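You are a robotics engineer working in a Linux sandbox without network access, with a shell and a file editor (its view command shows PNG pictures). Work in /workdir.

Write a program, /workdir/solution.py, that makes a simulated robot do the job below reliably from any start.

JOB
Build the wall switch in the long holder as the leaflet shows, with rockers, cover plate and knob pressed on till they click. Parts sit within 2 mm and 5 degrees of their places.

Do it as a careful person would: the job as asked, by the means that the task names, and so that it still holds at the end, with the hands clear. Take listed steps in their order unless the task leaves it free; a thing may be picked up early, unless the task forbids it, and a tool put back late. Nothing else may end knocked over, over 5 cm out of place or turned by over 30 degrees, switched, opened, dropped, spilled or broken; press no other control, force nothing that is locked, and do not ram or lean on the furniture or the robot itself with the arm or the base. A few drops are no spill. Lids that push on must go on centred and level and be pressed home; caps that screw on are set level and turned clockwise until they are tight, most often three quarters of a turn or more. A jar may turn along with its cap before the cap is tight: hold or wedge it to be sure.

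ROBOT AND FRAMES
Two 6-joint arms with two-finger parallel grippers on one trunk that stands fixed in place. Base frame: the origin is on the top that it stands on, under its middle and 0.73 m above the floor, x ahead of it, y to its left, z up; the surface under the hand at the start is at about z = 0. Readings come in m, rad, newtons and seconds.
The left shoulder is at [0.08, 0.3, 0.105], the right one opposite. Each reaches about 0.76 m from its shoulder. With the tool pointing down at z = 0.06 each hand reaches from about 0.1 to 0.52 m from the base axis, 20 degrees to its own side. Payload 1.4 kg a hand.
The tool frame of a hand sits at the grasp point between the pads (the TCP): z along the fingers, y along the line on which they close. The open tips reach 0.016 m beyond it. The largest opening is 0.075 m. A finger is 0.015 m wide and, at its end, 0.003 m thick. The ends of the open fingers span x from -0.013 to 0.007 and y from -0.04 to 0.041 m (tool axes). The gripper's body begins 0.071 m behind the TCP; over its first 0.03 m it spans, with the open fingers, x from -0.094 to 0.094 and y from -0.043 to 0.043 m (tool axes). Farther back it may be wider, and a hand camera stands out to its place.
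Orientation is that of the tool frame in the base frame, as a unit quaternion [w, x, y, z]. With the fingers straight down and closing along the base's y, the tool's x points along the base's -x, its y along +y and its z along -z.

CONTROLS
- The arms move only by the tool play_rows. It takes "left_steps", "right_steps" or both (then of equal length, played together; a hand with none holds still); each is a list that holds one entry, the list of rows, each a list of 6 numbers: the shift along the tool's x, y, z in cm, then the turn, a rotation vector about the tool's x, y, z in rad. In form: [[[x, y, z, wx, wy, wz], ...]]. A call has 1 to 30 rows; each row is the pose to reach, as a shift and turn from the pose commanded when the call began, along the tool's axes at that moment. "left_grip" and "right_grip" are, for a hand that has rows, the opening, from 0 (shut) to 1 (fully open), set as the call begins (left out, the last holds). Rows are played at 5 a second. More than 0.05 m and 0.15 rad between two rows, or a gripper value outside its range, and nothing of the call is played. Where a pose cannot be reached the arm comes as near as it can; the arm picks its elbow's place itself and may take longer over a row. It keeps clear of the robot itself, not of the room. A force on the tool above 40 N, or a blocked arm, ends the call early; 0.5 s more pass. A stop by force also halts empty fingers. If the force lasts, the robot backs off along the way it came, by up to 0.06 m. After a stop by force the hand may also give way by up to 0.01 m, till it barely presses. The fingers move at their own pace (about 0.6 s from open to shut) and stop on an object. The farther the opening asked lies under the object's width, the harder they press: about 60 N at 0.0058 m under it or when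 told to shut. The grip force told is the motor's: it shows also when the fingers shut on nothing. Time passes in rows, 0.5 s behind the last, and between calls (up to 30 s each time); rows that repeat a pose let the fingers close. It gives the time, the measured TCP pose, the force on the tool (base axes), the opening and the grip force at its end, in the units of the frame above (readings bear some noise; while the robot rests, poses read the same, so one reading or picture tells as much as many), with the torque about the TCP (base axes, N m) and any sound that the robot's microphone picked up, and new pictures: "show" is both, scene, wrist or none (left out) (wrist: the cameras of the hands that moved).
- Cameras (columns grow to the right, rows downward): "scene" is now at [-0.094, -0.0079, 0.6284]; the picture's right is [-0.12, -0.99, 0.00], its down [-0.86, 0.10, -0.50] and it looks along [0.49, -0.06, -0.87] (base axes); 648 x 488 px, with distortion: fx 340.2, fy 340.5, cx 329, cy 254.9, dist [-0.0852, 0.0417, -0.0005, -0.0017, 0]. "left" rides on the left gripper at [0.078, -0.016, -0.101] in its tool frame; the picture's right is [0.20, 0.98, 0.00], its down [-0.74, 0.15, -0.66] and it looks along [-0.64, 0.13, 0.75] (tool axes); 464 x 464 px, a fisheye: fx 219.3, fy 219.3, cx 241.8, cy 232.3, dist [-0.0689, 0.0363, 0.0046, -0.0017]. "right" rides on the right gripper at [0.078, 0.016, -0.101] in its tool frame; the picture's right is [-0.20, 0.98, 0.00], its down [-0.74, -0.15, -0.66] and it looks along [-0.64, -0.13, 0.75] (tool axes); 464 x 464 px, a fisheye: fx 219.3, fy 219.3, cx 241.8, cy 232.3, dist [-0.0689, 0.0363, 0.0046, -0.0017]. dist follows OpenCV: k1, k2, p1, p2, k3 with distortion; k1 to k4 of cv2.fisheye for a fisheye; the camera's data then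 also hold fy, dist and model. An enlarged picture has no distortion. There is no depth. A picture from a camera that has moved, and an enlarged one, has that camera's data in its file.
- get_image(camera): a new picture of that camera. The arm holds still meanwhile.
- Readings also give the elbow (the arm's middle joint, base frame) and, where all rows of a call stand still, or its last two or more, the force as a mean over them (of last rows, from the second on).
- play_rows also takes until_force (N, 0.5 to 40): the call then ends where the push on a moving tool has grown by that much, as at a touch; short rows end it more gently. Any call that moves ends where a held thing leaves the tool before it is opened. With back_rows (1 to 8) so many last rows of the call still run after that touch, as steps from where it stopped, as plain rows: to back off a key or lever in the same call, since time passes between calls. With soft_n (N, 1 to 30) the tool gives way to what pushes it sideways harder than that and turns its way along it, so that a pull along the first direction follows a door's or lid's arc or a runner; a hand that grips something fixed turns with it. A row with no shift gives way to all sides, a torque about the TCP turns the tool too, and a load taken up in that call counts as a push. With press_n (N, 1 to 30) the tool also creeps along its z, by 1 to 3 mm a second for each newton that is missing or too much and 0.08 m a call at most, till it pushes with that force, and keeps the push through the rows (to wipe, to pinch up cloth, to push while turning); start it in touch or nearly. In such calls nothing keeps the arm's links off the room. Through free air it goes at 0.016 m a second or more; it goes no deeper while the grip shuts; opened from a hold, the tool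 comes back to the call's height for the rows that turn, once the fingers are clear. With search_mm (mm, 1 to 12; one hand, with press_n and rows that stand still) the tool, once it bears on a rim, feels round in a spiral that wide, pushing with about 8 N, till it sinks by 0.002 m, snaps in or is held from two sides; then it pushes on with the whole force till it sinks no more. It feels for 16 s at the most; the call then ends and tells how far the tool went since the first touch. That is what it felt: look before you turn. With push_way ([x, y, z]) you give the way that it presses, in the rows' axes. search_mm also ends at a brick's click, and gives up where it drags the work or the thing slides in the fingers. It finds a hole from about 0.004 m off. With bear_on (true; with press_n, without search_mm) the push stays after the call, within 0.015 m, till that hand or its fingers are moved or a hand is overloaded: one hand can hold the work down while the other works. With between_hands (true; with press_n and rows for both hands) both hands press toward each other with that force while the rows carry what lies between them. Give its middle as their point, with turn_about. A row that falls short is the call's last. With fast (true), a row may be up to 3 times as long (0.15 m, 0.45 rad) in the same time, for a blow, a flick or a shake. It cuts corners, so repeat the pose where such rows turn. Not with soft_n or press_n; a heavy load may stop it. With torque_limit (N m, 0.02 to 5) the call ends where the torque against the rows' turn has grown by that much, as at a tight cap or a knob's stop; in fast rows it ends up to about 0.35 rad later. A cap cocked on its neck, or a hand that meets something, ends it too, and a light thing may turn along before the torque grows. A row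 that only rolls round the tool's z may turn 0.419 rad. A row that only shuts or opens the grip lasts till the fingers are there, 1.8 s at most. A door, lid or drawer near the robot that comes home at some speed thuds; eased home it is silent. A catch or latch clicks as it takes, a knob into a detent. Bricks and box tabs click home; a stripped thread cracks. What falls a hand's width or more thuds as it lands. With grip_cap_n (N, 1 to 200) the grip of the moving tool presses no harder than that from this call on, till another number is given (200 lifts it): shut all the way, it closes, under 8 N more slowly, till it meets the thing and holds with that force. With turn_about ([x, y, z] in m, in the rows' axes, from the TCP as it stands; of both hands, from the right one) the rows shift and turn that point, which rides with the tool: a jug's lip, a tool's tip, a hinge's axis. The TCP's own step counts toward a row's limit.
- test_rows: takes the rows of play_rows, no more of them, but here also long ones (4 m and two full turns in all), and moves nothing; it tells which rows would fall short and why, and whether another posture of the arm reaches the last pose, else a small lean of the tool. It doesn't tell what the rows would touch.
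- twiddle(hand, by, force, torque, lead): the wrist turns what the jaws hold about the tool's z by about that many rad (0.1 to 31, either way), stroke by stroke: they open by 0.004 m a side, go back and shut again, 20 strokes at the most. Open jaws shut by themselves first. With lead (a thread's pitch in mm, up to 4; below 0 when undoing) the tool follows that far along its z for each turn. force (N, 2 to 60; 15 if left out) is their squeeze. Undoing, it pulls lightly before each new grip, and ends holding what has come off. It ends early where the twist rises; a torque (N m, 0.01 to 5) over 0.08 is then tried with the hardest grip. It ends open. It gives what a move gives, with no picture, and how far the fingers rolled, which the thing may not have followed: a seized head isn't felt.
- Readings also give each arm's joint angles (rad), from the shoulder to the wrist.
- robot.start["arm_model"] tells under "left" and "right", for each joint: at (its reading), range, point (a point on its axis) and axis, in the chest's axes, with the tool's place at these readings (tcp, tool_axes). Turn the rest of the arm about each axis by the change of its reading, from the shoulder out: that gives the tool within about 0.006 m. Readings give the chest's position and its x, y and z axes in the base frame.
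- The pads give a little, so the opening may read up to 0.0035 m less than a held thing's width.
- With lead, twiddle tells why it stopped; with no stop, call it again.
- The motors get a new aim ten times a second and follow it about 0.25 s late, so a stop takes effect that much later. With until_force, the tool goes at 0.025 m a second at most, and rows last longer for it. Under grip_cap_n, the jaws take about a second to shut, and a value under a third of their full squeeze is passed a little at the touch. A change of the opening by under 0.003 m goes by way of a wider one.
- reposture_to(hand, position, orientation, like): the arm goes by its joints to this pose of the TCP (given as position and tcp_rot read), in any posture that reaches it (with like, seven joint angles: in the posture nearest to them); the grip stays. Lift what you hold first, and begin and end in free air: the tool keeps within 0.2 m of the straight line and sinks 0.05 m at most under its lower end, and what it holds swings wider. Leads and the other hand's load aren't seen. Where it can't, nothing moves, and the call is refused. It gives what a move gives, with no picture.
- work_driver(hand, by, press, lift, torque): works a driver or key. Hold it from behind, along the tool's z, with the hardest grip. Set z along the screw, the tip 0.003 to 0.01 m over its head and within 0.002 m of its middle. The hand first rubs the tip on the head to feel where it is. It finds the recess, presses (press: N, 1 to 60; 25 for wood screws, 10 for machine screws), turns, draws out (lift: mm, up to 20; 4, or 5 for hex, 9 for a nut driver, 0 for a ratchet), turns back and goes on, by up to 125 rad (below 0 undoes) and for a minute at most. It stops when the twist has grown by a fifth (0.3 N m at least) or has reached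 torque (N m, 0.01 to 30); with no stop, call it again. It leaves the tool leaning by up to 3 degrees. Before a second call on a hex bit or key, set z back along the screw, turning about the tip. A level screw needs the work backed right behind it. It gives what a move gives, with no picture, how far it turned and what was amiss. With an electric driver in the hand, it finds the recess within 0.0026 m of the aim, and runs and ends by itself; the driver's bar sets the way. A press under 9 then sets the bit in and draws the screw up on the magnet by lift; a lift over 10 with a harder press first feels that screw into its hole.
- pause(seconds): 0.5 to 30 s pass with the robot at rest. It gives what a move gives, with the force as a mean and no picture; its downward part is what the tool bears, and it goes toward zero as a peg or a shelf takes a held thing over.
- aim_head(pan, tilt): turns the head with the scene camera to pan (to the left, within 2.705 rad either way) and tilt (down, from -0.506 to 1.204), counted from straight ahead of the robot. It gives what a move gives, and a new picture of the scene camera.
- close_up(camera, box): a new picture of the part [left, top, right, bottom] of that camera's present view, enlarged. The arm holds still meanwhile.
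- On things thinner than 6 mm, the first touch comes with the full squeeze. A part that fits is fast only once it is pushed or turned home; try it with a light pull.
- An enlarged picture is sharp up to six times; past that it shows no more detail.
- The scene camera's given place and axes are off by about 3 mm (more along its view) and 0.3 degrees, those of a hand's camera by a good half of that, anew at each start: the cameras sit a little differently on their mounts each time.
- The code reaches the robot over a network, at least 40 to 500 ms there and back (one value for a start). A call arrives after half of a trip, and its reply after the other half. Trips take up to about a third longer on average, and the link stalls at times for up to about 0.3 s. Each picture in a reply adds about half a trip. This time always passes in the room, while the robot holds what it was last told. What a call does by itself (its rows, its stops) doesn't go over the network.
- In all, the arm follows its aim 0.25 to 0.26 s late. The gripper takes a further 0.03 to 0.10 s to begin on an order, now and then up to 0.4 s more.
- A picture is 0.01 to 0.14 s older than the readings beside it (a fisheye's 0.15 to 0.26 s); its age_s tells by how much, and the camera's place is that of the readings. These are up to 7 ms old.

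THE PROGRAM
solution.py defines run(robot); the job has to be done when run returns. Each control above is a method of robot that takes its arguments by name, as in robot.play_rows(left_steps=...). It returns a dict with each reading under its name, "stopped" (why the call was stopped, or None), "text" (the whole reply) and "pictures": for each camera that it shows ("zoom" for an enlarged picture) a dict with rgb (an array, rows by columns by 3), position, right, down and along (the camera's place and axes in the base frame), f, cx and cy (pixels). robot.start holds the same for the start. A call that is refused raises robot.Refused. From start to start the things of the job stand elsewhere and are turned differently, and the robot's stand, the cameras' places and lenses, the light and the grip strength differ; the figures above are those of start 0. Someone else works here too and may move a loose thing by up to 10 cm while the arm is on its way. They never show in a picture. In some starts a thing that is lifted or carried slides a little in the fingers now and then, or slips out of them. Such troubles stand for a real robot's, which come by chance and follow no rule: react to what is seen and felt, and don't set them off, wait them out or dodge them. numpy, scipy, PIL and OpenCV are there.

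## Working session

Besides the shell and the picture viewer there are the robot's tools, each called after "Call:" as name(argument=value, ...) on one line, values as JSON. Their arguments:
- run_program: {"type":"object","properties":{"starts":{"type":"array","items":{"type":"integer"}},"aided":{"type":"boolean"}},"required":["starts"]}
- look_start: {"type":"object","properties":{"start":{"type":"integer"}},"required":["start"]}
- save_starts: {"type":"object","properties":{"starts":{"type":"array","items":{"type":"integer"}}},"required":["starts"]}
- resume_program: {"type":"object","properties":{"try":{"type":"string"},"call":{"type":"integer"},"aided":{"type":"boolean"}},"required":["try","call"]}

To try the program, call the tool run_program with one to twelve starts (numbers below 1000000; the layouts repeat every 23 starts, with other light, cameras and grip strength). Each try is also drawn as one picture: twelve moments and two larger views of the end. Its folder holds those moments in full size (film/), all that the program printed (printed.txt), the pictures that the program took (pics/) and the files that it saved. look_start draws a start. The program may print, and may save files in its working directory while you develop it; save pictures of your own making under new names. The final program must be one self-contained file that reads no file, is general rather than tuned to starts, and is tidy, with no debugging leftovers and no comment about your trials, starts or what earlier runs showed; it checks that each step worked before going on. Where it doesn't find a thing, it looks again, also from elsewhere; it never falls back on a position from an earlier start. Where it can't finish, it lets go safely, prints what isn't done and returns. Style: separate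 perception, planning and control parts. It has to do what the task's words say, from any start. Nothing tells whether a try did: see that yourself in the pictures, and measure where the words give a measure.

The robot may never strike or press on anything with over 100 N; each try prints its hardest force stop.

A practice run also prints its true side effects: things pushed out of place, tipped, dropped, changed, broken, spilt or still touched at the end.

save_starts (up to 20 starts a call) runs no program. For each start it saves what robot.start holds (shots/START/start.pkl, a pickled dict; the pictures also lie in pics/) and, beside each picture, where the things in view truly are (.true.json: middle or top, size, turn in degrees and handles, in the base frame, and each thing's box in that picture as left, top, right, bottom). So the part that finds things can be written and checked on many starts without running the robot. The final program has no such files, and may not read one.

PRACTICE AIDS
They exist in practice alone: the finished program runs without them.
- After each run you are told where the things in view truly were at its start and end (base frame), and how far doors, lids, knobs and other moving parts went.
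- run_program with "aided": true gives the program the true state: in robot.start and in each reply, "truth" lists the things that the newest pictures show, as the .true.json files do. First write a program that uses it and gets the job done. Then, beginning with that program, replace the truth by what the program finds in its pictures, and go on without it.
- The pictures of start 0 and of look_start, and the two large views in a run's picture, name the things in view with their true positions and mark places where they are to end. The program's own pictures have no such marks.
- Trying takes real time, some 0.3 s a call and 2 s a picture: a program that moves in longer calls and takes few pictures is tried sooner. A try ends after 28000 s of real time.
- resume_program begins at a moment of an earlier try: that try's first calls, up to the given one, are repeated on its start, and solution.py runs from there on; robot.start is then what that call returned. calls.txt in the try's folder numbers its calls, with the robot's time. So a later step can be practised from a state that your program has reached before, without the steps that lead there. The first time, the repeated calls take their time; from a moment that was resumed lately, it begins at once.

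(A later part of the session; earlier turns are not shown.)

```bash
            if holder:
                return holder.pose @ flat(yaw=np.pi * (holder.pose[0, 1] < 0))
        raise Setback("the holder was not found")

    def find_leaflet(self, holder):
        """The pose of the leaflet, which stands somewhere behind the holder."""
        behind = holder @ flat(0.06, 0.18)
        variants = [(0, y, 0, 0, 0, yaw * DEG) for y in (-0.04, 0, 0.04) for yaw in np.arange(-12, 12.1, 1.5)]
        for half in (0.24, 0.32):
            middle = carry(behind, (0, 0.07, 0.1))
            view = self.scene_view(middle, half, 0.22)
            fit = seek_shape(view, LEAFLET, inverse(view.pose) @ behind, sureness_of(0.1, 0.01 * MM, 0.01 * DEG, 0.3),
                             0.12, self.screens(view), variants, tries=8)
            if fit.support > 0.5:
                return view.pose @ fit.pose
            self.rig.aim_head(middle)
        raise Setback("the leaflet was not found")

    def scan_from_head(self, bench):
        """Lists the loose parts that the scene camera shows."""
        kinds = list(dict.fromkeys(seat.kind for seat in bench.empty))
        self.rig.aim_head(carry(bench.holder, (0, -0.06, 0)))
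        overview = self.rig.lenses["scene"]
        found = [part for kind in kinds if kind.large and (part := self.find_large(overview, kind))]
        for step in itertools.product(np.arange(-2, 3), np.arange(-2.5, 3)):
            middle = carry(bench.holder, (0, -0.03, 0))[:2] + self.TILE * np.array(step)
            if bench.covers(middle, 0.3 * self.TILE):
                half = self.TILE / 2 + 25 * MM
                found += find_parts(self.scene_view(middle, half), [k for k in kinds if not k.large], middle, half)
        bench.note(found)

    @staticmethod
    def scan_from_hand(bench, arm, kinds, steps=((0, 0),)):
        """Looks for parts in squares round the spot under a hand's camera, till one more is found."""
        known = len(bench.loose)
        for ahead, aside in steps:
            middle = carry(arm.tool, (0.05 + 0.1 * ahead, 0.11 * aside, 0)) * (1, 1, 0)
            view = arm.close_up(middle, 0.14)
            bench.note(find_parts(view, kinds, middle, 0.15, arm.screens(), sureness=ROUGHLY_LYING))
            if len(bench.loose) > known:
                return
EOF
cat > src/70_fitter.py <<'EOF'
class Builder:
    """Carries out the leaflet's steps and checks each of them."""

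    ATTEMPTS = 9
    AROUND = ((0, 0), (0, 1), (0, -1), (-1, 1), (-1, -1), (1, 0))
    FIXED = spread_of(0.01 * MM, 0.01 * MM, 0.01 * DEG, 0.01 * DEG)

    def __init__(self, robot):
        self.rig = Rig(robot)
        self.arms = [Arm(self.rig, side) for side in HANDS]
        self.scout = Scout(self.rig, self.arms)
        self.bench = self.planner = None
        self.resting = set()

    # Finding things ---------------------------------------------------------------------

    def survey(self):
        for arm in self.arms:
            arm.move(Planner.drawn_in(arm, raised(arm.tool, max(0.0, 0.15 - arm.tool[2, 3])), 0.26))
            arm.find_fingers()
        holder = self.scout.find_holder()
        self.bench = Bench(holder, self.scout.find_leaflet(holder))
        self.planner = Planner(self.bench, self.arms)
        self.search()

    def search(self):
        """Looks for the loose parts: from the head, and from the hands for those that it misses."""
        for arm in self.arms:
            self.rest(arm)
        self.scout.scan_from_head(self.bench)
        for bearings, arm in itertools.product(((70, 30), (-10, -50, -90)), self.arms):
            for lookout in self.planner.lookouts(arm, bearings, 0.27) if self.bench.missing else ():
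                if self.bench.missing and self.bench.covers(lookout[:3, 3], 0.08):
                    self.wake(arm)
                    self.travel(arm, lookout, opening=WIDEST)
                    self.scout.scan_from_hand(self.bench, arm, self.bench.missing, self.AROUND)

    def look_around(self, arm, kind):
        """Looks for a part near where the hand is."""
        self.travel(arm, self.planner.aloft(arm, raised(arm.tool, max(0.0, 0.12 - arm.tool[2, 3]))), opening=WIDEST)
        self.scout.scan_from_hand(self.bench, arm, [kind], self.AROUND)

    def locate(self, arm, part):
        """Finds a loose part under the hand again."""
        view = arm.close_up(carry(part.pose, part.kind.size * UP / 2), part.kind.radius + 18 * MM)
        pose = arm.sight(view, part.kind.shape, part.pose, spread_of(2.5 * MM, 0.2 * MM, 0.05 * DEG, 2 * DEG),
                         least=0.65, check=lambda seen: colour_fits(view, part.kind, seen))
        if pose is None:
            self.bench.loose.remove(part)
            self.look_around(arm, part.kind)
            raise Setback(f"the {part.kind.name} is not where it was seen")
        part.pose = pose

    def sight_assembly(self, arm, view, origin, hiding=()):
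        """Corrects a hand's pose by the holder and the parts in it."""
        group = Group((seat.kind.shape, inverse(origin) @ seat.pose, 1.0) for seat in self.bench.filled)
        screens = [(solid.moved(inverse(arm.camera)), 0.7 * MM) for solid in hiding]
        if arm.sight(view, group, origin, self.FIXED, screens, least=0.55) is None:
            raise Setback("the holder cannot be made out from the hand")

    def refine(self, arm, view, seat, hiding=()):
        """Measures where in its play a fitted part sits."""
        others = [solid for other in self.bench.filled[self.bench.filled.index(seat) + 1:]
                  for solid in other.kind.solids(other.pose)]
        screens = arm.screens() + [(solid.moved(inverse(view.pose)), 0.4 * MM) for solid in [*hiding, *others]]
        sureness = sureness_of(0.4 * MM, 0.01 * MM, 0.01 * DEG, 0.4 * MM / seat.kind.radius)
        to_camera = inverse(view.pose)
        fit = fit_shape(view, seat.kind.shape, to_camera @ seat.place, sureness, to_camera @ seat.pose, screens,
                        blurs=(2, 1.5, 1, 1))
        if fit.support > 0.6 and fit.share > 0.35:
            shift = view.pose @ fit.pose @ inverse(seat.pose)
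            for other in self.bench.filled:
                if seat in other.stack:
                    other.pose = shift @ other.pose

    def watch(self, leg, seat, refine=False):
        """How far the held part is from its place, as six numbers in the seat's axes."""
        arm = leg.arm
        self.check_hold(arm)
        view = arm.close_up((arm.tool @ arm.hold)[:3, 3], max(52 * MM, seat.kind.radius + 20 * MM))
        arm.find_hold(view)
        self.sight_assembly(arm, view, seat.place, seat.kind.solids(arm.tool @ arm.hold))
        for lower in seat.base.stack[1:] if refine else ():
            self.refine(arm, view, lower, seat.kind.solids(arm.tool @ arm.hold))
        return offset_of(inverse(seat.place) @ arm.tool @ arm.hold @ inverse(leg.turn))

    # Moving -----------------------------------------------------------------------------

    def travel(self, arm, goal, **options):
        self.resting.discard(arm)
        arm.move(*self.planner.route(arm, goal, arm.load)[0], **options)

    def rest(self, arm):
        if arm not in self.resting:
            self.travel(arm, self.planner.rest_pose(arm))
            self.resting.add(arm)

    def wake(self, arm):
        """Clears the other arm away; the first time, measures this arm's error on the holder."""
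        for other in self.arms:
            if other is not arm:
                self.rest(other)
        if not arm.calibrated:
            self.travel(arm, self.planner.facing(arm, self.bench.holder[:3, 3]), opening=WIDEST)
            self.sight_assembly(arm, arm.close_up(self.bench.holder[:3, 3], 0.13), self.bench.holder)
            arm.calibrated = True

    # Handling ---------------------------------------------------------------------------

    @staticmethod
    def check_hold(arm):
        if not arm.holds():
            raise Setback(f"the {arm.held.name} is not in the fingers")

    def fetch(self, leg):
        """Picks a loose part up."""
        arm, part = leg.arm, leg.part
        self.wake(arm)
        hover = part.kind.size[2] - part.kind.tips_mm * MM + 20 * MM
        self.travel(arm, raised(part.pose @ leg.grasp, hover), opening=leg.opening, fine=True)
        self.locate(arm, part)
        self.grab(leg)
        self.bench.loose.remove(part)
        arm.lift(24 * MM)
        self.check_hold(arm)

    def grab(self, leg):
        """Lowers the open fingers round a part and shuts them."""
        arm, part = leg.arm, leg.part
        for patience in (1, 1, 1.3, 1.7, 2.2):
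            arm.move(part.pose @ leg.grasp, fine=True)
            self.locate(arm, part)
            miss = offset_of(inverse(part.pose) @ arm.tool @ inverse(leg.grasp))
            if (np.abs(miss) < patience * np.array([2 * MM, 2 * MM, 1 * MM, 1.5 * DEG, 3 * DEG, 2.5 * DEG])).all():
                break
        else:
            part.failed_grasps.append((arm.side, leg.grasp))
            raise Setback(f"the fingers did not get round the {part.kind.name}")
        arm.grip(0)
        arm.held, arm.hold = part.kind, between_pads(inverse(arm.tool) @ part.pose)

    def over_seat(self, leg, seat, height, aside=(0, 0)):
        """The tool pose that has the held part at a height over its place."""
        return seat.place @ flat(*aside, height) @ leg.turn @ inverse(leg.arm.hold)

    def line_up(self, leg, seat, aside):
        """Brings the held part to rest just above what guides it."""
        height = (seat.kind.entry_mm + 3) * MM
        for patience in (1, 1.2, 1.5, 1.8, 2.2):
            leg.arm.move(self.over_seat(leg, seat, height, aside), fine=True)
            miss = self.watch(leg, seat) - (*aside, height, 0, 0, 0)
            turn = min(1.5 * DEG, 0.45 * MM / seat.kind.radius)
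            if (np.abs(miss) < patience * np.array([0.6 * MM, 0.6 * MM, 2 * MM, DEG, DEG, turn])).all():
                return

    def push_home(self, leg, seat):
        """Lowers the lined-up part and presses it; whether it went in."""
        arm, kind, clicks = leg.arm, seat.kind, self.rig.clicks
        for force in (5, 10, 18):
            arm.press(force, 1.6 + (kind.entry_mm / 9 if force == 5 else 0))
            if kind.clicks and self.rig.clicks > clicks:
                return True
            height = self.watch(leg, seat)[2]
            if height > (kind.entry_mm - 1.5) * MM:
                return False
            fingers_down = carry(inverse(seat.place) @ arm.tool, (0, 0, TIP))[2] < (kind.entry_mm + 1) * MM
            if not kind.clicks and (height < 1.5 * MM or fingers_down):
                return True
        return False

    def insert(self, leg, seat):
        """Takes the held part to its seat and fits it."""
        self.travel(leg.arm, self.over_seat(leg, seat, (seat.kind.entry_mm + 22) * MM), fine=True)
        self.watch(leg, seat, refine=True)
        for aside in np.array([(0, 0), (0, 0), (0.8, 0), (-0.8, 0), (0, 0.7), (0, -0.7), (1.5, 0), (-1.5, 0)]) * MM:
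            self.line_up(leg, seat, aside)
            if self.push_home(leg, seat):
                return
            leg.arm.lift(14 * MM)
            self.watch(leg, seat, refine=True)
        raise Setback(f"the {seat.kind.name} did not go in")

    def let_go(self, arm):
        arm.grip(min(WIDEST, arm.opening + 12 * MM))
        arm.held = arm.hold = None
        arm.lift(30 * MM)

    def confirm(self, leg, seat):
        """Checks, with the hand clear, that a part sits in its place."""
        arm = leg.arm
        view = arm.close_up(seat.place[:3, 3], max(60 * MM, seat.kind.radius + 20 * MM))
        self.sight_assembly(arm, view, seat.place, seat.kind.solids(seat.place))
        screens = arm.screens() + [(solid.moved(inverse(view.pose)), 0.0) for other in self.bench.filled
                                   for solid in other.kind.solids(other.pose)]
        fit = seek_shape(view, seat.kind.shape, inverse(view.pose) @ seat.place,
                         sureness_of(0.7 * MM, 3 * MM, 3 * DEG, 1.5 * DEG), 6 * MM, screens)
        miss = offset_of(inverse(seat.place) @ view.pose @ fit.pose)
        if fit.support < 0.6 or np.abs(miss[:3]).max() > 1.6 * MM or np.abs(miss[3:]).max() > 4 * DEG:
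            raise Setback(f"the {seat.kind.name} does not sit in its place")
        seat.pose = seat.place @ flat(*np.clip(miss[:2], -0.4 * MM, 0.4 * MM))

    def set_down(self, arm, place):
        """Stands the held part on the bench."""
        kind = arm.held
        self.travel(arm, raised(place, 15 * MM) @ inverse(arm.hold))
        self.check_hold(arm)
        arm.find_hold(arm.close_up((arm.tool @ arm.hold)[:3, 3], kind.radius + 25 * MM))
        arm.move(raised(place, 5 * MM) @ inverse(arm.hold))
        arm.press(4, 2.4)
        pose = arm.tool @ arm.hold
        self.let_go(arm)
        self.bench.note([Sighting(kind, flat(*pose[:2, 3], 0, yaw_of(pose)), 1.0)])

    def recover(self):
        """After a setback: stands a part that is still held on the bench, and lifts the hands."""
        for arm in self.arms:
            if arm.holds():
                arm.lift(20 * MM)
                self.set_down(arm, self.planner.parking_for(arm))
            elif arm.held:
                arm.held = arm.hold = None

    # The job ----------------------------------------------------------------------------

    def advance(self, seat):
        """Does the next errand toward filling a seat."""
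        leg = self.planner.next_leg(seat)
        if leg is None:
            self.search()
            leg = self.planner.next_leg(seat)
        if leg is None:
            raise Setback(f"no {seat.kind.name} was found within reach")
        self.fetch(leg)
        if leg.spot is not None:
            self.set_down(leg.arm, leg.spot)
        else:
            self.insert(leg, seat)
            self.let_go(leg.arm)
            self.confirm(leg, seat)

    def fill(self, seat):
        for _ in range(self.ATTEMPTS):
            try:
                self.recover()
                self.advance(seat)
            except Setback as setback:
                print(f"{seat.kind.name}: {setback}")
            if seat.pose is not None:
                return
        raise Setback(f"the {seat.kind.name} could not be fitted")

    def build(self):
        self.survey()
        for seat in self.bench.empty:
            self.fill(seat)

    def finish(self):
        """Leaves the hands empty and clear of the work."""
        if self.planner:
            self.recover()
            for arm in self.arms:
                self.rest(arm)


def run(robot):
    builder = Builder(robot)
    for stage in (builder.build, builder.finish):
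        try:
            stage()
        except Setback as setback:
            print(f"Stopped: {setback}.")
    left = builder.bench.empty if builder.bench else leaflet_steps(None)[1:]
    print("Not fitted: " + ", ".join(seat.kind.name for seat in left) if left else "The wall switch is built.")
EOF
python - <<'EOF'
def sub(f,a,b):
    s=open(f).read(); assert a in s,(f,a); open(f,'w').write(s.replace(a,b))
sub('src/00_head.py','import itertools\n','import itertools\nimport re\n')
sub('src/57_plan.py','''    """One arm's errand: a part, how it is gripped, and the pose that it is taken to."""''','''    """One arm's errand: a part, how it is gripped, and its turn in its seat or else its spot on the bench."""''')
sub('src/57_plan.py','''    place: "np.ndarray | None" = None
    relay: bool = False''','''    turn: "np.ndarray | None" = None
    spot: "np.ndarray | None" = None''')
sub('src/57_plan.py','''            for turn in (0, np.pi):
                place = seat.place @ flat(yaw=turn - yaw_of(leg.grasp))
                cost = self.strain(arm, place @ leg.grasp, (seat.kind.entry_mm + 22) * MM, leg.opening, obstacles)
                legs.append(replace(leg, place=place, cost=leg.cost + cost))''','''            for heading in (0, np.pi):
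                turn = flat(yaw=heading - yaw_of(leg.grasp))
                tool = seat.place @ turn @ leg.grasp
                cost = self.strain(arm, tool, (seat.kind.entry_mm + 32) * MM, leg.opening, obstacles)
                legs.append(replace(leg, turn=turn, cost=leg.cost + cost))''')
sub('src/57_plan.py','replace(leg, place=place, relay=True,','replace(leg, spot=place,')
sub('src/57_plan.py','''    def relay(self, part, seat):''','''    def parking_for(self, arm):
        """A pose on the bench where an arm can stand the part that it holds."""
        part = Sighting(arm.held, arm.tool @ arm.hold, 1.0)
        leg = Leg(arm, part, inverse(arm.hold), min(WIDEST, arm.opening + 12 * MM), 0.0)
        near = 0.55 * self.bench.holder[:3, 3] + 0.45 * arm.linkage.foot
        legs = (self.setting_down(leg, spot) for spot in self.free_spots(part, near))
        return next((leg.spot for leg in legs if leg.cost < 1), None)

    def relay(self, part, seat):''')
s=open('src/57_plan.py').read()
a=s.index('    def lookouts('); b=s.index('    def rest_pose')
s=s[:a]+'''    @staticmethod
    def high_pose(arm, bearing, radius, height):
        spot = arm.linkage.foot[:2] + radius * np.array([np.cos(bearing), np.sin(bearing)])
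        return downward(*spot, height, bearing + np.pi)

    def attainable(self, arm, tools):
        """Those of these high poses that an arm can get to with room to spare."""
        obstacles = self.obstacles(arm)
        enough = min(8 * MM, self.clearance(arm, self.aloft(arm, arm.tool), WIDEST, obstacles) - 3 * MM)
        return (tool for tool in tools if arm.slack(tool) > 0.03
                and self.clearance(arm, tool, WIDEST, obstacles) > 12 * MM and self.route(arm, tool)[1] > enough)

    def lookouts(self, arm, bearings, radius):
        """High poses round an arm's foot; the bearings count in degrees, outward from straight ahead."""
        outward = DEG * np.sign(arm.linkage.foot[1])
        return self.attainable(arm, [self.high_pose(arm, bearing * outward, radius, 0.15) for bearing in bearings])

    def facing(self, arm, point):
        """A high pose from which a hand's camera sees a point on the bench."""
        out = (point - arm.linkage.foot)[:2]
        tools = [self.high_pose(arm, np.arctan2(out[1], out[0]), min(np.linalg.norm(out) + 0.03, 0.42) - back, 0.11)
                 for back in (0, 0.03, 0.06, 0.1, 0.15)]
        return next(self.attainable(arm, tools), arm.tool)

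'''+s[b:]
s=s.replace('next(iter(self.lookouts(arm, (80, 60, 100, 40, 20, 0, -15, -30, -45, -60), 0.2)), arm.tool)','next(self.lookouts(arm, (80, 60, 100, 40, 20, 0, -15, -30, -45, -60), 0.2), arm.tool)')
open('src/57_plan.py','w').write(s)
sub('src/55_steps.py','''        return self.base.pose @ flat(self.x_mm * MM, 0, self.z_mm * MM)
''','''        return self.base.pose @ flat(self.x_mm * MM, 0, self.z_mm * MM)

    @property
    def stack(self):
        """The seats from the holder up to this one."""
        return (self.base.stack if self.base else []) + [self]
''')
sub('src/45_estimate.py','''    def spread_at(''','''    def loosen(self):
        """Allows for the give of the joints under a push."""
        self.covariance += np.diag((4 * self.SPREADS * (self.TRAVELS < 0.1)) ** 2)

    def spread_at(''')
sub('src/27_hand.py','''def finger_skin():''','''def between_pads(hold):
    """A part's pose in the tool's axes as the pads leave it: in the middle between them, and square to them."""
    axes = hold[:3, :3].T
    across = max([*axes, *-axes], key=lambda axis: axis[1])
    turn = rigid(np.cross(across, (0, 1, 0)))[:3, :3] @ hold[:3, :3]
    return rigid(turn, hold[:3, 3] * (1, 0, 1))


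def finger_skin():''')
sub('src/40_detect.py','''LYING = sureness_of(10 * MM, 0.01 * MM, 0.01 * DEG, 10 * DEG)
''','''LYING = sureness_of(10 * MM, 0.01 * MM, 0.01 * DEG, 10 * DEG)
ROUGHLY_LYING = sureness_of(10 * MM, 3 * MM, 1.5 * DEG, 10 * DEG)
''')
sub('src/40_detect.py','screens=(), least=0.7):','screens=(), least=0.7, sureness=LYING):')
sub('src/40_detect.py','guess, LYING, screens','guess, sureness, screens')
sub('src/40_detect.py','guesses(kind, 24, 0.07)]','guesses(kind, 40, 0.07)]')
sub('src/40_detect.py','guess)][:8]:','guess)][:25 if kind.large else 8]:')
sub('src/40_detect.py','count, 2, least)','count, 3, least)')
EOF
cat > dev/build.py <<'EOF'
"""python build.py [final|debug] -> solution.py"""
import glob,sys
parts=[open(f).read().strip('\n') for f in sorted(glob.glob('/workdir/src/*.py'))]
text='\n\n\n'.join(parts)+'\n'
mode=sys.argv[1] if len(sys.argv)>1 else 'debug'
if mode!='final':
    text+=f'\n\nimport sys; sys.path.insert(0,"/workdir/dev")\nexec(compile(open("/workdir/dev/hooks.py").read(),"hooks.py","exec"))\nOPT={dict(a.split("=",1) for a in sys.argv[2:])!r}\n'
open('/workdir/solution.py','w').write(text); print(mode,text.count('\n'),'lines')
EOF
cat > dev/hooks.py <<'EOF'
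# debugging hooks, exec'd at the end of the program's namespace
import pickle, time, os, functools, traceback
np.set_printoptions(precision=2, suppress=True, linewidth=220)
STD=('clock','left_','right_','chest','head','left joints','right joints')
G={}
def o6(T):
    o=offset_of(T) if np.ndim(T)==2 else T; return np.r_[o[:3]*1000,o[3:]/DEG]
def log(*a): print(G['S'].n,G['S'].last['clock'],*a,file=G['log'],flush=True)
class Spy:
    def __init__(s,robot):
        s._r=robot; s.start=robot.start; s.Refused=robot.Refused; s.n=0; s.last=robot.start; s.truth={}; s.rec=open('rec.pkl','wb'); os.makedirs('dbg',exist_ok=True); s.f=open('calls.log','w')
    def __getattr__(s,name):
        if name.startswith('__'): raise AttributeError(name)
        def call(**kw):
            try: r=getattr(s._r,name)(**kw)
            finally: s.n+=1
            if 'left_position' in r: s.last=r
            if r.get('truth'): s.truth=r['truth']
            extra=[l for l in r['text'].split('\n') if not l.startswith(STD)] if name not in('close_up','get_image') else []
            a={k:(f"{len(v[0])}x{np.round(v[0][-1],2).tolist()}" if k.endswith('steps') else np.round(v,2).tolist() if not isinstance(v,str) else v) for k,v in kw.items()}
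            h='left' if 'left_steps' in kw else 'right' if 'right_steps' in kw else None
            print(s.n,s.last['clock'],name,a,(r[h+'_position'],r[h+'_wrist_force'],r[h+'_grip_width'],r[h+'_joint angles']) if h and name=='play_rows' else '',extra,file=s.f,flush=True)
            if (extra or r.get('stopped')) and name=='play_rows': log('   #',r.get('stopped') or '',' | '.join(extra)[:200])
            return r
        return call
def draw(view,shape,pose,screens,img):
    t=trace(view,shape,pose,screens)
    if len(t.index):
        for p,b in zip(t.pixels,match_edges(view,t,1.0)[1]): cv2.circle(img,(int(round(p[0]*8)),int(round(p[1]*8))),6,(0,255,0) if b>0.5 else (255,0,255),-1,cv2.LINE_AA,3)
    return img
def dump(view): cv2.imwrite(f"dbg/{G['S'].n:03d}.jpg",cv2.putText(view.dbg.copy(),str(G['S'].n),(3,14),0,.5,(255,255,0))[...,::-1],[1,80])
def canvas(view):
    if not hasattr(view,'dbg'): view.dbg=view.rgb.copy()
    return view.dbg
NAMES={id(k.shape):k.name for k in (HOLDER,FRAME,BODY,DIMMER,SLIDER,RED_ROCKER,COVER,KNOB)}; NAMES[id(LEAFLET)]='leaflet'
_seek=seek_shape
def seek_shape(view,shape,exp,sure,reach,screens=(),*a,**k):
    f=_seek(view,shape,exp,sure,reach,screens,*a,**k); G.setdefault('sup',[]).append(round(f.support,2)); G['fit']=f; G['view']=view
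    draw(view,shape,f.pose,screens,canvas(view)); dump(view)
    what=[(NAMES[id(m[0])],m[1]) for m in shape.members] if isinstance(shape,Group) else NAMES.get(id(shape),'fingers')
    pickle.dump(dict(n=G['S'].n,tag=G.get('tag'),what=what,exp=exp,sure=sure,reach=reach,screens=[(s.planes.astype('f4'),m) for s,m in screens],a=a,pose=f.pose,info=f.information,support=f.support,cam=view.pose,
        read={k:v for k,v in G['S'].last.items() if k.startswith(('left_','right_'))}),G['S'].rec); G['S'].rec.flush()
    return f
_find=find_parts
def find_parts(view,kinds,*a,**k):
    r=_find(view,kinds,*a,**k); canvas(view)
    for p in r: draw(view,p.kind.shape,inverse(view.pose)@p.pose,(),view.dbg)
    dump(view); log('   find',[brief(p) for p in r][:6]); return r
def brief(p): return f"{p.kind.name.split()[-1] if 'rocker' not in p.kind.name else p.kind.name[:3]} {p.pose[0,3]*1000:.0f},{p.pose[1,3]*1000:.0f} {p.support:.2f}"
def sups(): return G.pop('sup',[])
def hook(cls,name,after=None,before=None):
    if not hasattr(cls,name): return
    f=getattr(cls,name)
    def g(s,*a,**k):
        if before: before(s,*a,**k)
        old=G.get('tag'); G['tag']=name
        try: r=f(s,*a,**k)
        except Setback as e:
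            if not getattr(e,'told',0): log('!! SETBACK in',name,':',e,sups()); e.told=1
            raise
        finally: G['tag']=old
        if after: after(s,r,*a,**k)
        return r
    setattr(cls,name,g)
def legtext(l): return 'None' if l is None else f"{l.arm.side} {brief(l.part)} turn {yaw_of(l.grasp)/DEG:.0f} lean {np.arcsin(-l.grasp[2,0])/DEG:.0f} open {l.opening*1000:.0f} cost {l.cost:.1f}"+(f" RELAY {o6(l.spot)[[0,1,5]].round()}" if l.spot is not None else '')
class Pk(pickle.Pickler):
    def persistent_id(s,o):
        if isinstance(o,Spy): return 'spy'
        if isinstance(o,Kind): return 'K'+next(n for n,v in globals().items() if v is o)
        if isinstance(o,type) and globals().get(o.__name__) is o and o.__module__==Spy.__module__: return 'K'+o.__name__
class Up(pickle.Unpickler):
    def persistent_load(s,i): return G['S'] if i=='spy' else globals()[i[1:]]
def save(b):
    os.makedirs('state',exist_ok=True)
    for v in b.rig.lenses.values(): v.__dict__.pop('dbg',None)
    keep={k:(v.rgb,v.tone) for k,v in b.rig.lenses.items()}
    for v in b.rig.lenses.values(): v.rgb=v.tone=None
    r=b.rig.readings; b.rig.readings=None
    try: Pk(open(f"state/{G['S'].n}.pkl",'wb')).dump(b)
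    finally:
        b.rig.readings=r
        for k,v in b.rig.lenses.items(): v.rgb,v.tone=keep[k]
def truth_of(kind,near):
    T=[t for t in G['S'].truth if t['name']==kind.name]
    return min(((t['centre'],t['yaw'],t['tilt']) for t in T),key=lambda t:np.linalg.norm(t[0]-near[:3,3]),default='')
err=lambda a:o6(a.error.offset(a.angles)).round(1)
hook(Arm,'find_fingers',lambda s,r:log('fingers',s.side,r,s.mount[:3,3]*1000,sups()))
hook(Scout,'find_holder',lambda s,r:log('holder',o6(r)[[0,1,5]]))
hook(Scout,'find_leaflet',lambda s,r,h:log('leaflet',o6(inverse(h)@r)[[0,1,5]],sups()))
hook(Scout,'scan_from_head',lambda s,r,b,*a:log('HEAD SCAN',len(b.loose),[brief(p) for p in b.loose],'missing',[k.name for k in b.missing]))
hook(Builder,'search',lambda s,r,*a:log('SEARCHED',len(s.bench.loose),'missing',[k.name for k in s.bench.missing]))
hook(Builder,'fill',before=lambda s,seat:(log('==',s.bench.seats.index(seat),seat.kind.name),save(s)))
hook(Builder,'recover',before=lambda s:save(s))
hook(Planner,'next_leg',lambda s,r,seat:log('LEG',legtext(r),'%.1fs'%(time.process_time()-G['t'])),lambda *a:G.update(t=time.process_time()))
hook(Planner,'rest_pose',lambda s,r,a:log('rest',a.side,r[:3,3]))
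hook(Builder,'wake',lambda s,r,a:G.get('sup') and log('wake',a.side,'err',err(a),sups()))
hook(Builder,'locate',lambda s,r,a,p,*_:log('  locate',sups(),'miss',o6(inverse(p.pose)@a.tool@inverse(G['leg'].grasp)).round(1),'moved',o6(inverse(G['p0'])@p.pose)[[0,1,5]].round(1),'jump',o6(inverse(G['t0'])@a.tool).round(1)),lambda s,a,p,*_:G.update(t0=a.tool,p0=p.pose))
hook(Builder,'fetch',lambda s,r,l:log('  got',round(l.arm.opening*1000,1),'hold',o6(l.grasp@l.arm.hold).round(1),'err',err(l.arm)),lambda s,l:G.update(leg=l))
hook(Builder,'watch',lambda s,r,l,seat,**k:log('  watch',G['tag'],sups(),'miss',o6(r).round(1),'hold',o6(l.grasp@l.arm.hold).round(1),'jump',o6(inverse(G['t0'])@l.arm.tool).round(1),'Fz',l.arm.reading('wrist_force')[2]),lambda s,l,seat,**k:G.update(t0=l.arm.tool))
hook(Builder,'push_home',lambda s,r,l,seat:log('  PUSH',seat.kind.name,r))
hook(Builder,'confirm',lambda s,r,l,seat:log('  CONFIRM',seat.kind.name,r,sups(),o6(inverse(seat.place)@G['view'].pose@G['fit'].pose).round(1),truth_of(seat.kind,seat.place)))
for _n in ('line_up','insert','set_down','advance','survey','finish','grab','look_around'): hook(Builder,_n)
hook(Builder,'set_down',lambda s,r,*a:log('  set down',sups()))
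_route=Planner.route
def _travel(s,arm,goal,_t=Builder.travel,**k):
    room=_route(s.planner,arm,goal,arm.load)[1]
    if room<0.008: log('   tight route %.0f'%(room*1000))
    return _t(s,arm,goal,**k)
Builder.travel=_travel
_run=run
def run(robot):
    G['S']=S=Spy(robot); G['log']=open('log.txt','w'); t=time.time()
    if 'state' in OPT:
        S.n=int(os.path.basename(OPT['state'])[:-4]); old=Up(open(OPT['state'],'rb')).load(); old.rig.readings=S.start
        Builder.__init__=lambda s,r:s.__dict__.update(old.__dict__); Builder.survey=lambda s:None
    if 'patch' in OPT: exec(open(OPT['patch']).read(),globals())
    try: _run(S)
    except BaseException: log('CRASH',traceback.format_exc()); raise
    log('END real %.0f cpu %.0f'%(time.time()-t,time.process_time()))
EOF
python dev/build.py debug && python -c "import solution"
```

```text
debug 1795 lines
```

```bash
cd /workdir && ls && wc -l src/*.py dev/*.py && cat src/00_head.py src/10_geometry.py src/20_shape.py
```

```text
dev
pics
runs
shots
solution.py
src
start0
    21 src/00_head.py
   121 src/10_geometry.py
   117 src/20_shape.py
   137 src/25_kit.py
    65 src/27_hand.py
   212 src/30_view.py
    94 src/40_detect.py
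    67 src/45_estimate.py
    72 src/50_kinematics.py
    75 src/55_steps.py
   225 src/57_plan.py
   208 src/60_arm.py
    77 src/65_scout.py
   273 src/70_fitter.py
    66 dev/base.py
     8 dev/build.py
    85 dev/calib.py
    37 dev/calib2.py
    37 dev/calibf.py
    65 dev/exp1.py
   119 dev/hooks.py
    22 dev/lib.py
     9 dev/mont.py
    18 dev/show.py
    31 dev/spy.py
    18 dev/t1.py
    11 dev/t2.py
    27 dev/t3.py
     8 dev/t4.py
    14 dev/t5.py
     4 dev/t6.py
    10 dev/t7.py
  2353 total
"""Builds the wall switch in its holder, in the order that the leaflet shows.

The file has five parts: geometry, the kit's shapes, perception, planning and control.
Every part is located by fitting its edges to camera pictures.  The arms' own readings
are a few degrees off, so each hand is steered by what its camera sees.
Lengths are in metres unless a name or a docstring says millimetres; angles are in radians.
"""
import itertools
import re
from dataclasses import astuple, dataclass, field, replace

import cv2
import numpy as np
from scipy import fft
from scipy.spatial import ConvexHull
from scipy.spatial.transform import Rotation

MM = 0.001
DEG = np.pi / 180
UP = np.array([0.0, 0.0, 1.0])
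HANDS = ("left", "right")
# ======================================================================================
# Geometry
# ======================================================================================

def rigid(turn=(0, 0, 0), shift=(0, 0, 0)):
    """A 4 x 4 pose from a rotation (vector or matrix) and a position."""
    turn = np.asarray(turn, float)
    pose = np.eye(4)
    pose[:3, :3] = turn if turn.ndim == 2 else cv2.Rodrigues(turn)[0]
    pose[:3, 3] = shift
    return pose


def flat(x=0.0, y=0.0, z=0.0, yaw=0.0):
    """A level pose."""
    return rigid((0, 0, yaw), (x, y, z))


def inverse(pose):
    return rigid(pose[:3, :3].T, -pose[:3, :3].T @ pose[:3, 3])


def carry(pose, points):
    """Points given in a pose's axes, in the axes that the pose is given in."""
    return np.asarray(points, float) @ pose[:3, :3].T + pose[:3, 3]


def turn_of(pose):
    return Rotation.from_matrix(pose[:3, :3]).as_rotvec()


def offset_of(pose):
    """Shift and rotation vector of a pose, as six numbers."""
    return np.concatenate([pose[:3, 3], turn_of(pose)])


def nudged(pose, offset):
    """A pose moved by six numbers along and about its own axes."""
    return pose @ rigid(offset[3:], offset[:3])


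def raised(pose, height):
    return flat(z=height) @ pose


def yaw_of(pose):
    return np.arctan2(pose[1, 0], pose[0, 0])


def tilt_of(pose):
    return np.arccos(np.clip(pose[2, 2], -1, 1))


def apart(first, second):
    """Level distance between two poses."""
    return np.linalg.norm(first[:2, 3] - second[:2, 3])


def wrapped(angle, period=2 * np.pi):
    return (angle + period / 2) % period - period / 2


def unit(vectors):
    vectors = np.asarray(vectors, float)
    return vectors / (np.linalg.norm(vectors, axis=-1, keepdims=True) + 1e-12)


def steps_between(first, last, length, angle):
    """Evenly spaced poses after the first up to the last, no farther apart than given."""
    turn = turn_of(inverse(first) @ last)
    shift = last[:3, 3] - first[:3, 3]
    count = max(1, int(np.ceil(max(np.linalg.norm(shift) / length, np.linalg.norm(turn) / angle))))
    return [rigid(first[:3, :3] @ rigid(turn * k / count)[:3, :3], first[:3, 3] + shift * k / count)
            for k in range(1, count + 1)]


def box_corners(low, high):
    return np.array(list(itertools.product(*zip(low, high))), float)


class Solid:
    """A convex body, kept as its corners and its bounding planes."""

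    def __init__(self, corners, planes=None):
        self.corners = np.asarray(corners, float)
        if planes is None:
            planes = np.unique(ConvexHull(self.corners).equations.round(7), axis=0)
        self.planes = planes

    def moved(self, pose):
        return Solid(carry(pose, self.corners), self.planes @ inverse(pose))

    def grown(self, margin):
        return Solid(self.corners, self.planes - (0, 0, 0, margin))

    def hides(self, eye, points, margin=0.0):
        """Which of the points the body, grown by a margin, hides from the eye."""
        at_eye = self.planes[:, :3] @ eye + self.planes[:, 3] - margin
        rate = (points - eye) @ self.planes[:, :3].T
        crossing = -at_eye / np.where(np.abs(rate) < 1e-12, 1e-12, rate)
        enter = np.where(rate <= -1e-12, crossing, 0.0).max(axis=1)
        leave = np.where(rate > -1e-12, crossing, 1.0).min(axis=1)
        return np.maximum(enter, 0.0) < np.minimum(leave, 1.0)


def balls_of(points, radius):
    """Points with a radius as a fourth column."""
    return np.insert(np.asarray(points, float).reshape(-1, 3), 3, radius, axis=1)


class Obstacles:
    """Several solids, measured against in one go."""

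    def __init__(self, solids):
        self.planes = np.concatenate([solid.planes for solid in solids])
        self.starts = np.cumsum([0] + [len(solid.planes) for solid in solids[:-1]])

    def clearance(self, balls):
        """A lower bound of the least gap between the balls and the solids."""
        gaps = np.maximum.reduceat(self.planes[:, :3] @ balls[:, :3].T + self.planes[:, 3:], self.starts)
        return (gaps.min(axis=0) - balls[:, 3]).min()
# ======================================================================================
# The kit's shapes
# ======================================================================================

class Shape:
    """A thing's edges as sample points, and the solids that it fills.  Drawn in millimetres.

    A sample has a place, a direction, the normals of the two faces that meet there, the
    radius that rounds them off, a weight and, inside a pocket, the mouth it is seen through.
    """

    NO_MOUTH = (0, 0, 0, 0, 0)

    def __init__(self, pitch):
        self.pitch = pitch
        self.rows = []
        self.solids = []
        self._table = None

    def sample(self, place, direction, first, second, radius=0.0, weight=1.0, mouth=NO_MOUTH):
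        first, second = unit(first), unit(second)
        axis = np.asarray(place, float) - radius * (first + second) / (1 + first @ second)
        self.rows.append([*axis * MM, *unit(direction), *first, *second, radius * MM, weight,
                          *np.multiply(mouth, MM)])

    def line(self, start, end, first=UP, second=UP, **style):
        start, end = np.asarray(start, float), np.asarray(end, float)
        count = self.count(np.linalg.norm(end - start))
        for share in (np.arange(count) + 0.5) / count:
            self.sample(start + share * (end - start), end - start, first, second, **style)
        return self

    def count(self, length):
        return max(1, int(round(length / self.pitch)))

    def outline(self, size, z, middle=(0, 0), trim=0.5, face=1, wall=0, **style):
        """Four sides of a level rectangle; face: up or down; wall: outward, inward or none."""
        for axis, sign in itertools.product((0, 1), (-1, 1)):
            out, along = sign * np.eye(3)[axis], np.eye(3)[1 - axis]
            centre = np.array([*middle, z]) + out * size[axis] / 2
            half = along * (size[1 - axis] / 2 - trim)
            first = face * UP if face else wall * out
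            self.line(centre - half, centre + half, first, wall * out if wall else first, **style)
        return self

    def circle(self, diameter, z, middle=(0, 0), face=1, wall=0, arc=(0, 2 * np.pi), **style):
        count = self.count((arc[1] - arc[0]) * diameter / 2)
        for angle in arc[0] + (arc[1] - arc[0]) * (np.arange(count) + 0.5) / count:
            out = np.array([np.cos(angle), np.sin(angle), 0.0])
            self.sample(np.array([*middle, z]) + out * diameter / 2, np.cross(UP, out),
                        face * UP, wall * out if wall else face * UP, **style)
        return self

    def posts(self, size, low, high, corner):
        """The four upright, rounded edges of a block."""
        for sx, sy in itertools.product((-1, 1), repeat=2):
            x, y = sx * size[0] / 2, sy * size[1] / 2
            self.line((x, y, low + 0.5), (x, y, high - 0.5), (sx, 0, 0), (0, sy, 0), radius=corner)
        return self

    def fill(self, size, low, high):
        corners = box_corners((-size[0] / 2, -size[1] / 2, low), (size[0] / 2, size[1] / 2, high))
        self.solids.append(Solid(corners * MM))
        return self

    def block(self, size, height, corner, bevel):
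        self.outline(size, height, trim=corner, wall=1, radius=bevel)
        self.outline(size, 0, trim=corner, face=-1, wall=1, radius=bevel, weight=0.5)
        return self.posts(size, 0, height, corner)

    def pocket(self, size, top, floor, middle=(0, 0), bevel=0.0, floor_weight=0.3):
        mouth = (*middle, top, size[0] / 2, size[1] / 2)
        self.outline(size, top, middle, trim=1.0, wall=-1, radius=bevel)
        return self.outline(size, floor, middle, trim=1.0, face=0, wall=-1, weight=floor_weight, mouth=mouth)

    @property
    def table(self):
        if self._table is None:
            self._table = np.array(self.rows)
        return self._table

    def seen_from(self, eye):
        """Places, directions and weights of the samples; the weight is 0 where one can't be seen."""
        table = self.table
        axis, direction, first, second = (table[:, k:k + 3] for k in (0, 3, 6, 9))
        radius, weight, mouth = table[:, 12], table[:, 13], table[:, 14:]
        ray = unit(eye - axis)
        facing = ((first * ray).sum(1) > 0.02).astype(int) + ((second * ray).sum(1) > 0.02)
        crest = unit(first + second)
        rim = unit(np.cross(direction, ray))
        rim *= np.sign((rim * crest).sum(1))[:, None]
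        places = axis + radius[:, None] * np.where(facing[:, None] == 2, crest, rim)
        soft = (facing == 2) & (radius > 0.9 * MM)
        at_mouth = places + ray * ((mouth[:, 2] - places[:, 2]) / np.maximum(ray[:, 2], 1e-3))[:, None]
        sunk = (mouth[:, 3] > 0) & (np.abs(at_mouth[:, :2] - mouth[:, :2]) > mouth[:, 3:]).any(1)
        slant = np.linalg.norm(np.cross(direction, ray), axis=1)
        return places, direction, weight * slant * ((facing > 0) & ~soft & ~sunk)


class Group:
    """Several shapes at fixed poses, seen as one; they may hide each other."""

    def __init__(self, members):
        self.members = list(members)
        self.owned = [[solid.moved(pose) for solid in shape.solids] for shape, pose, _ in self.members]
        self.solids = [solid for solids in self.owned for solid in solids]

    def seen_from(self, eye):
        parts = []
        for index, (shape, pose, trust) in enumerate(self.members):
            places, directions, weights = shape.seen_from(carry(inverse(pose), eye))
            places, weights = carry(pose, places), weights * trust
            for other, solids in enumerate(self.owned):
                for solid in solids if other != index else ():
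                    weights = weights * ~solid.hides(eye, places, 0.1 * MM)
            parts.append((places, directions @ pose[:3, :3].T, weights))
        return tuple(np.concatenate(column) for column in zip(*parts))
```

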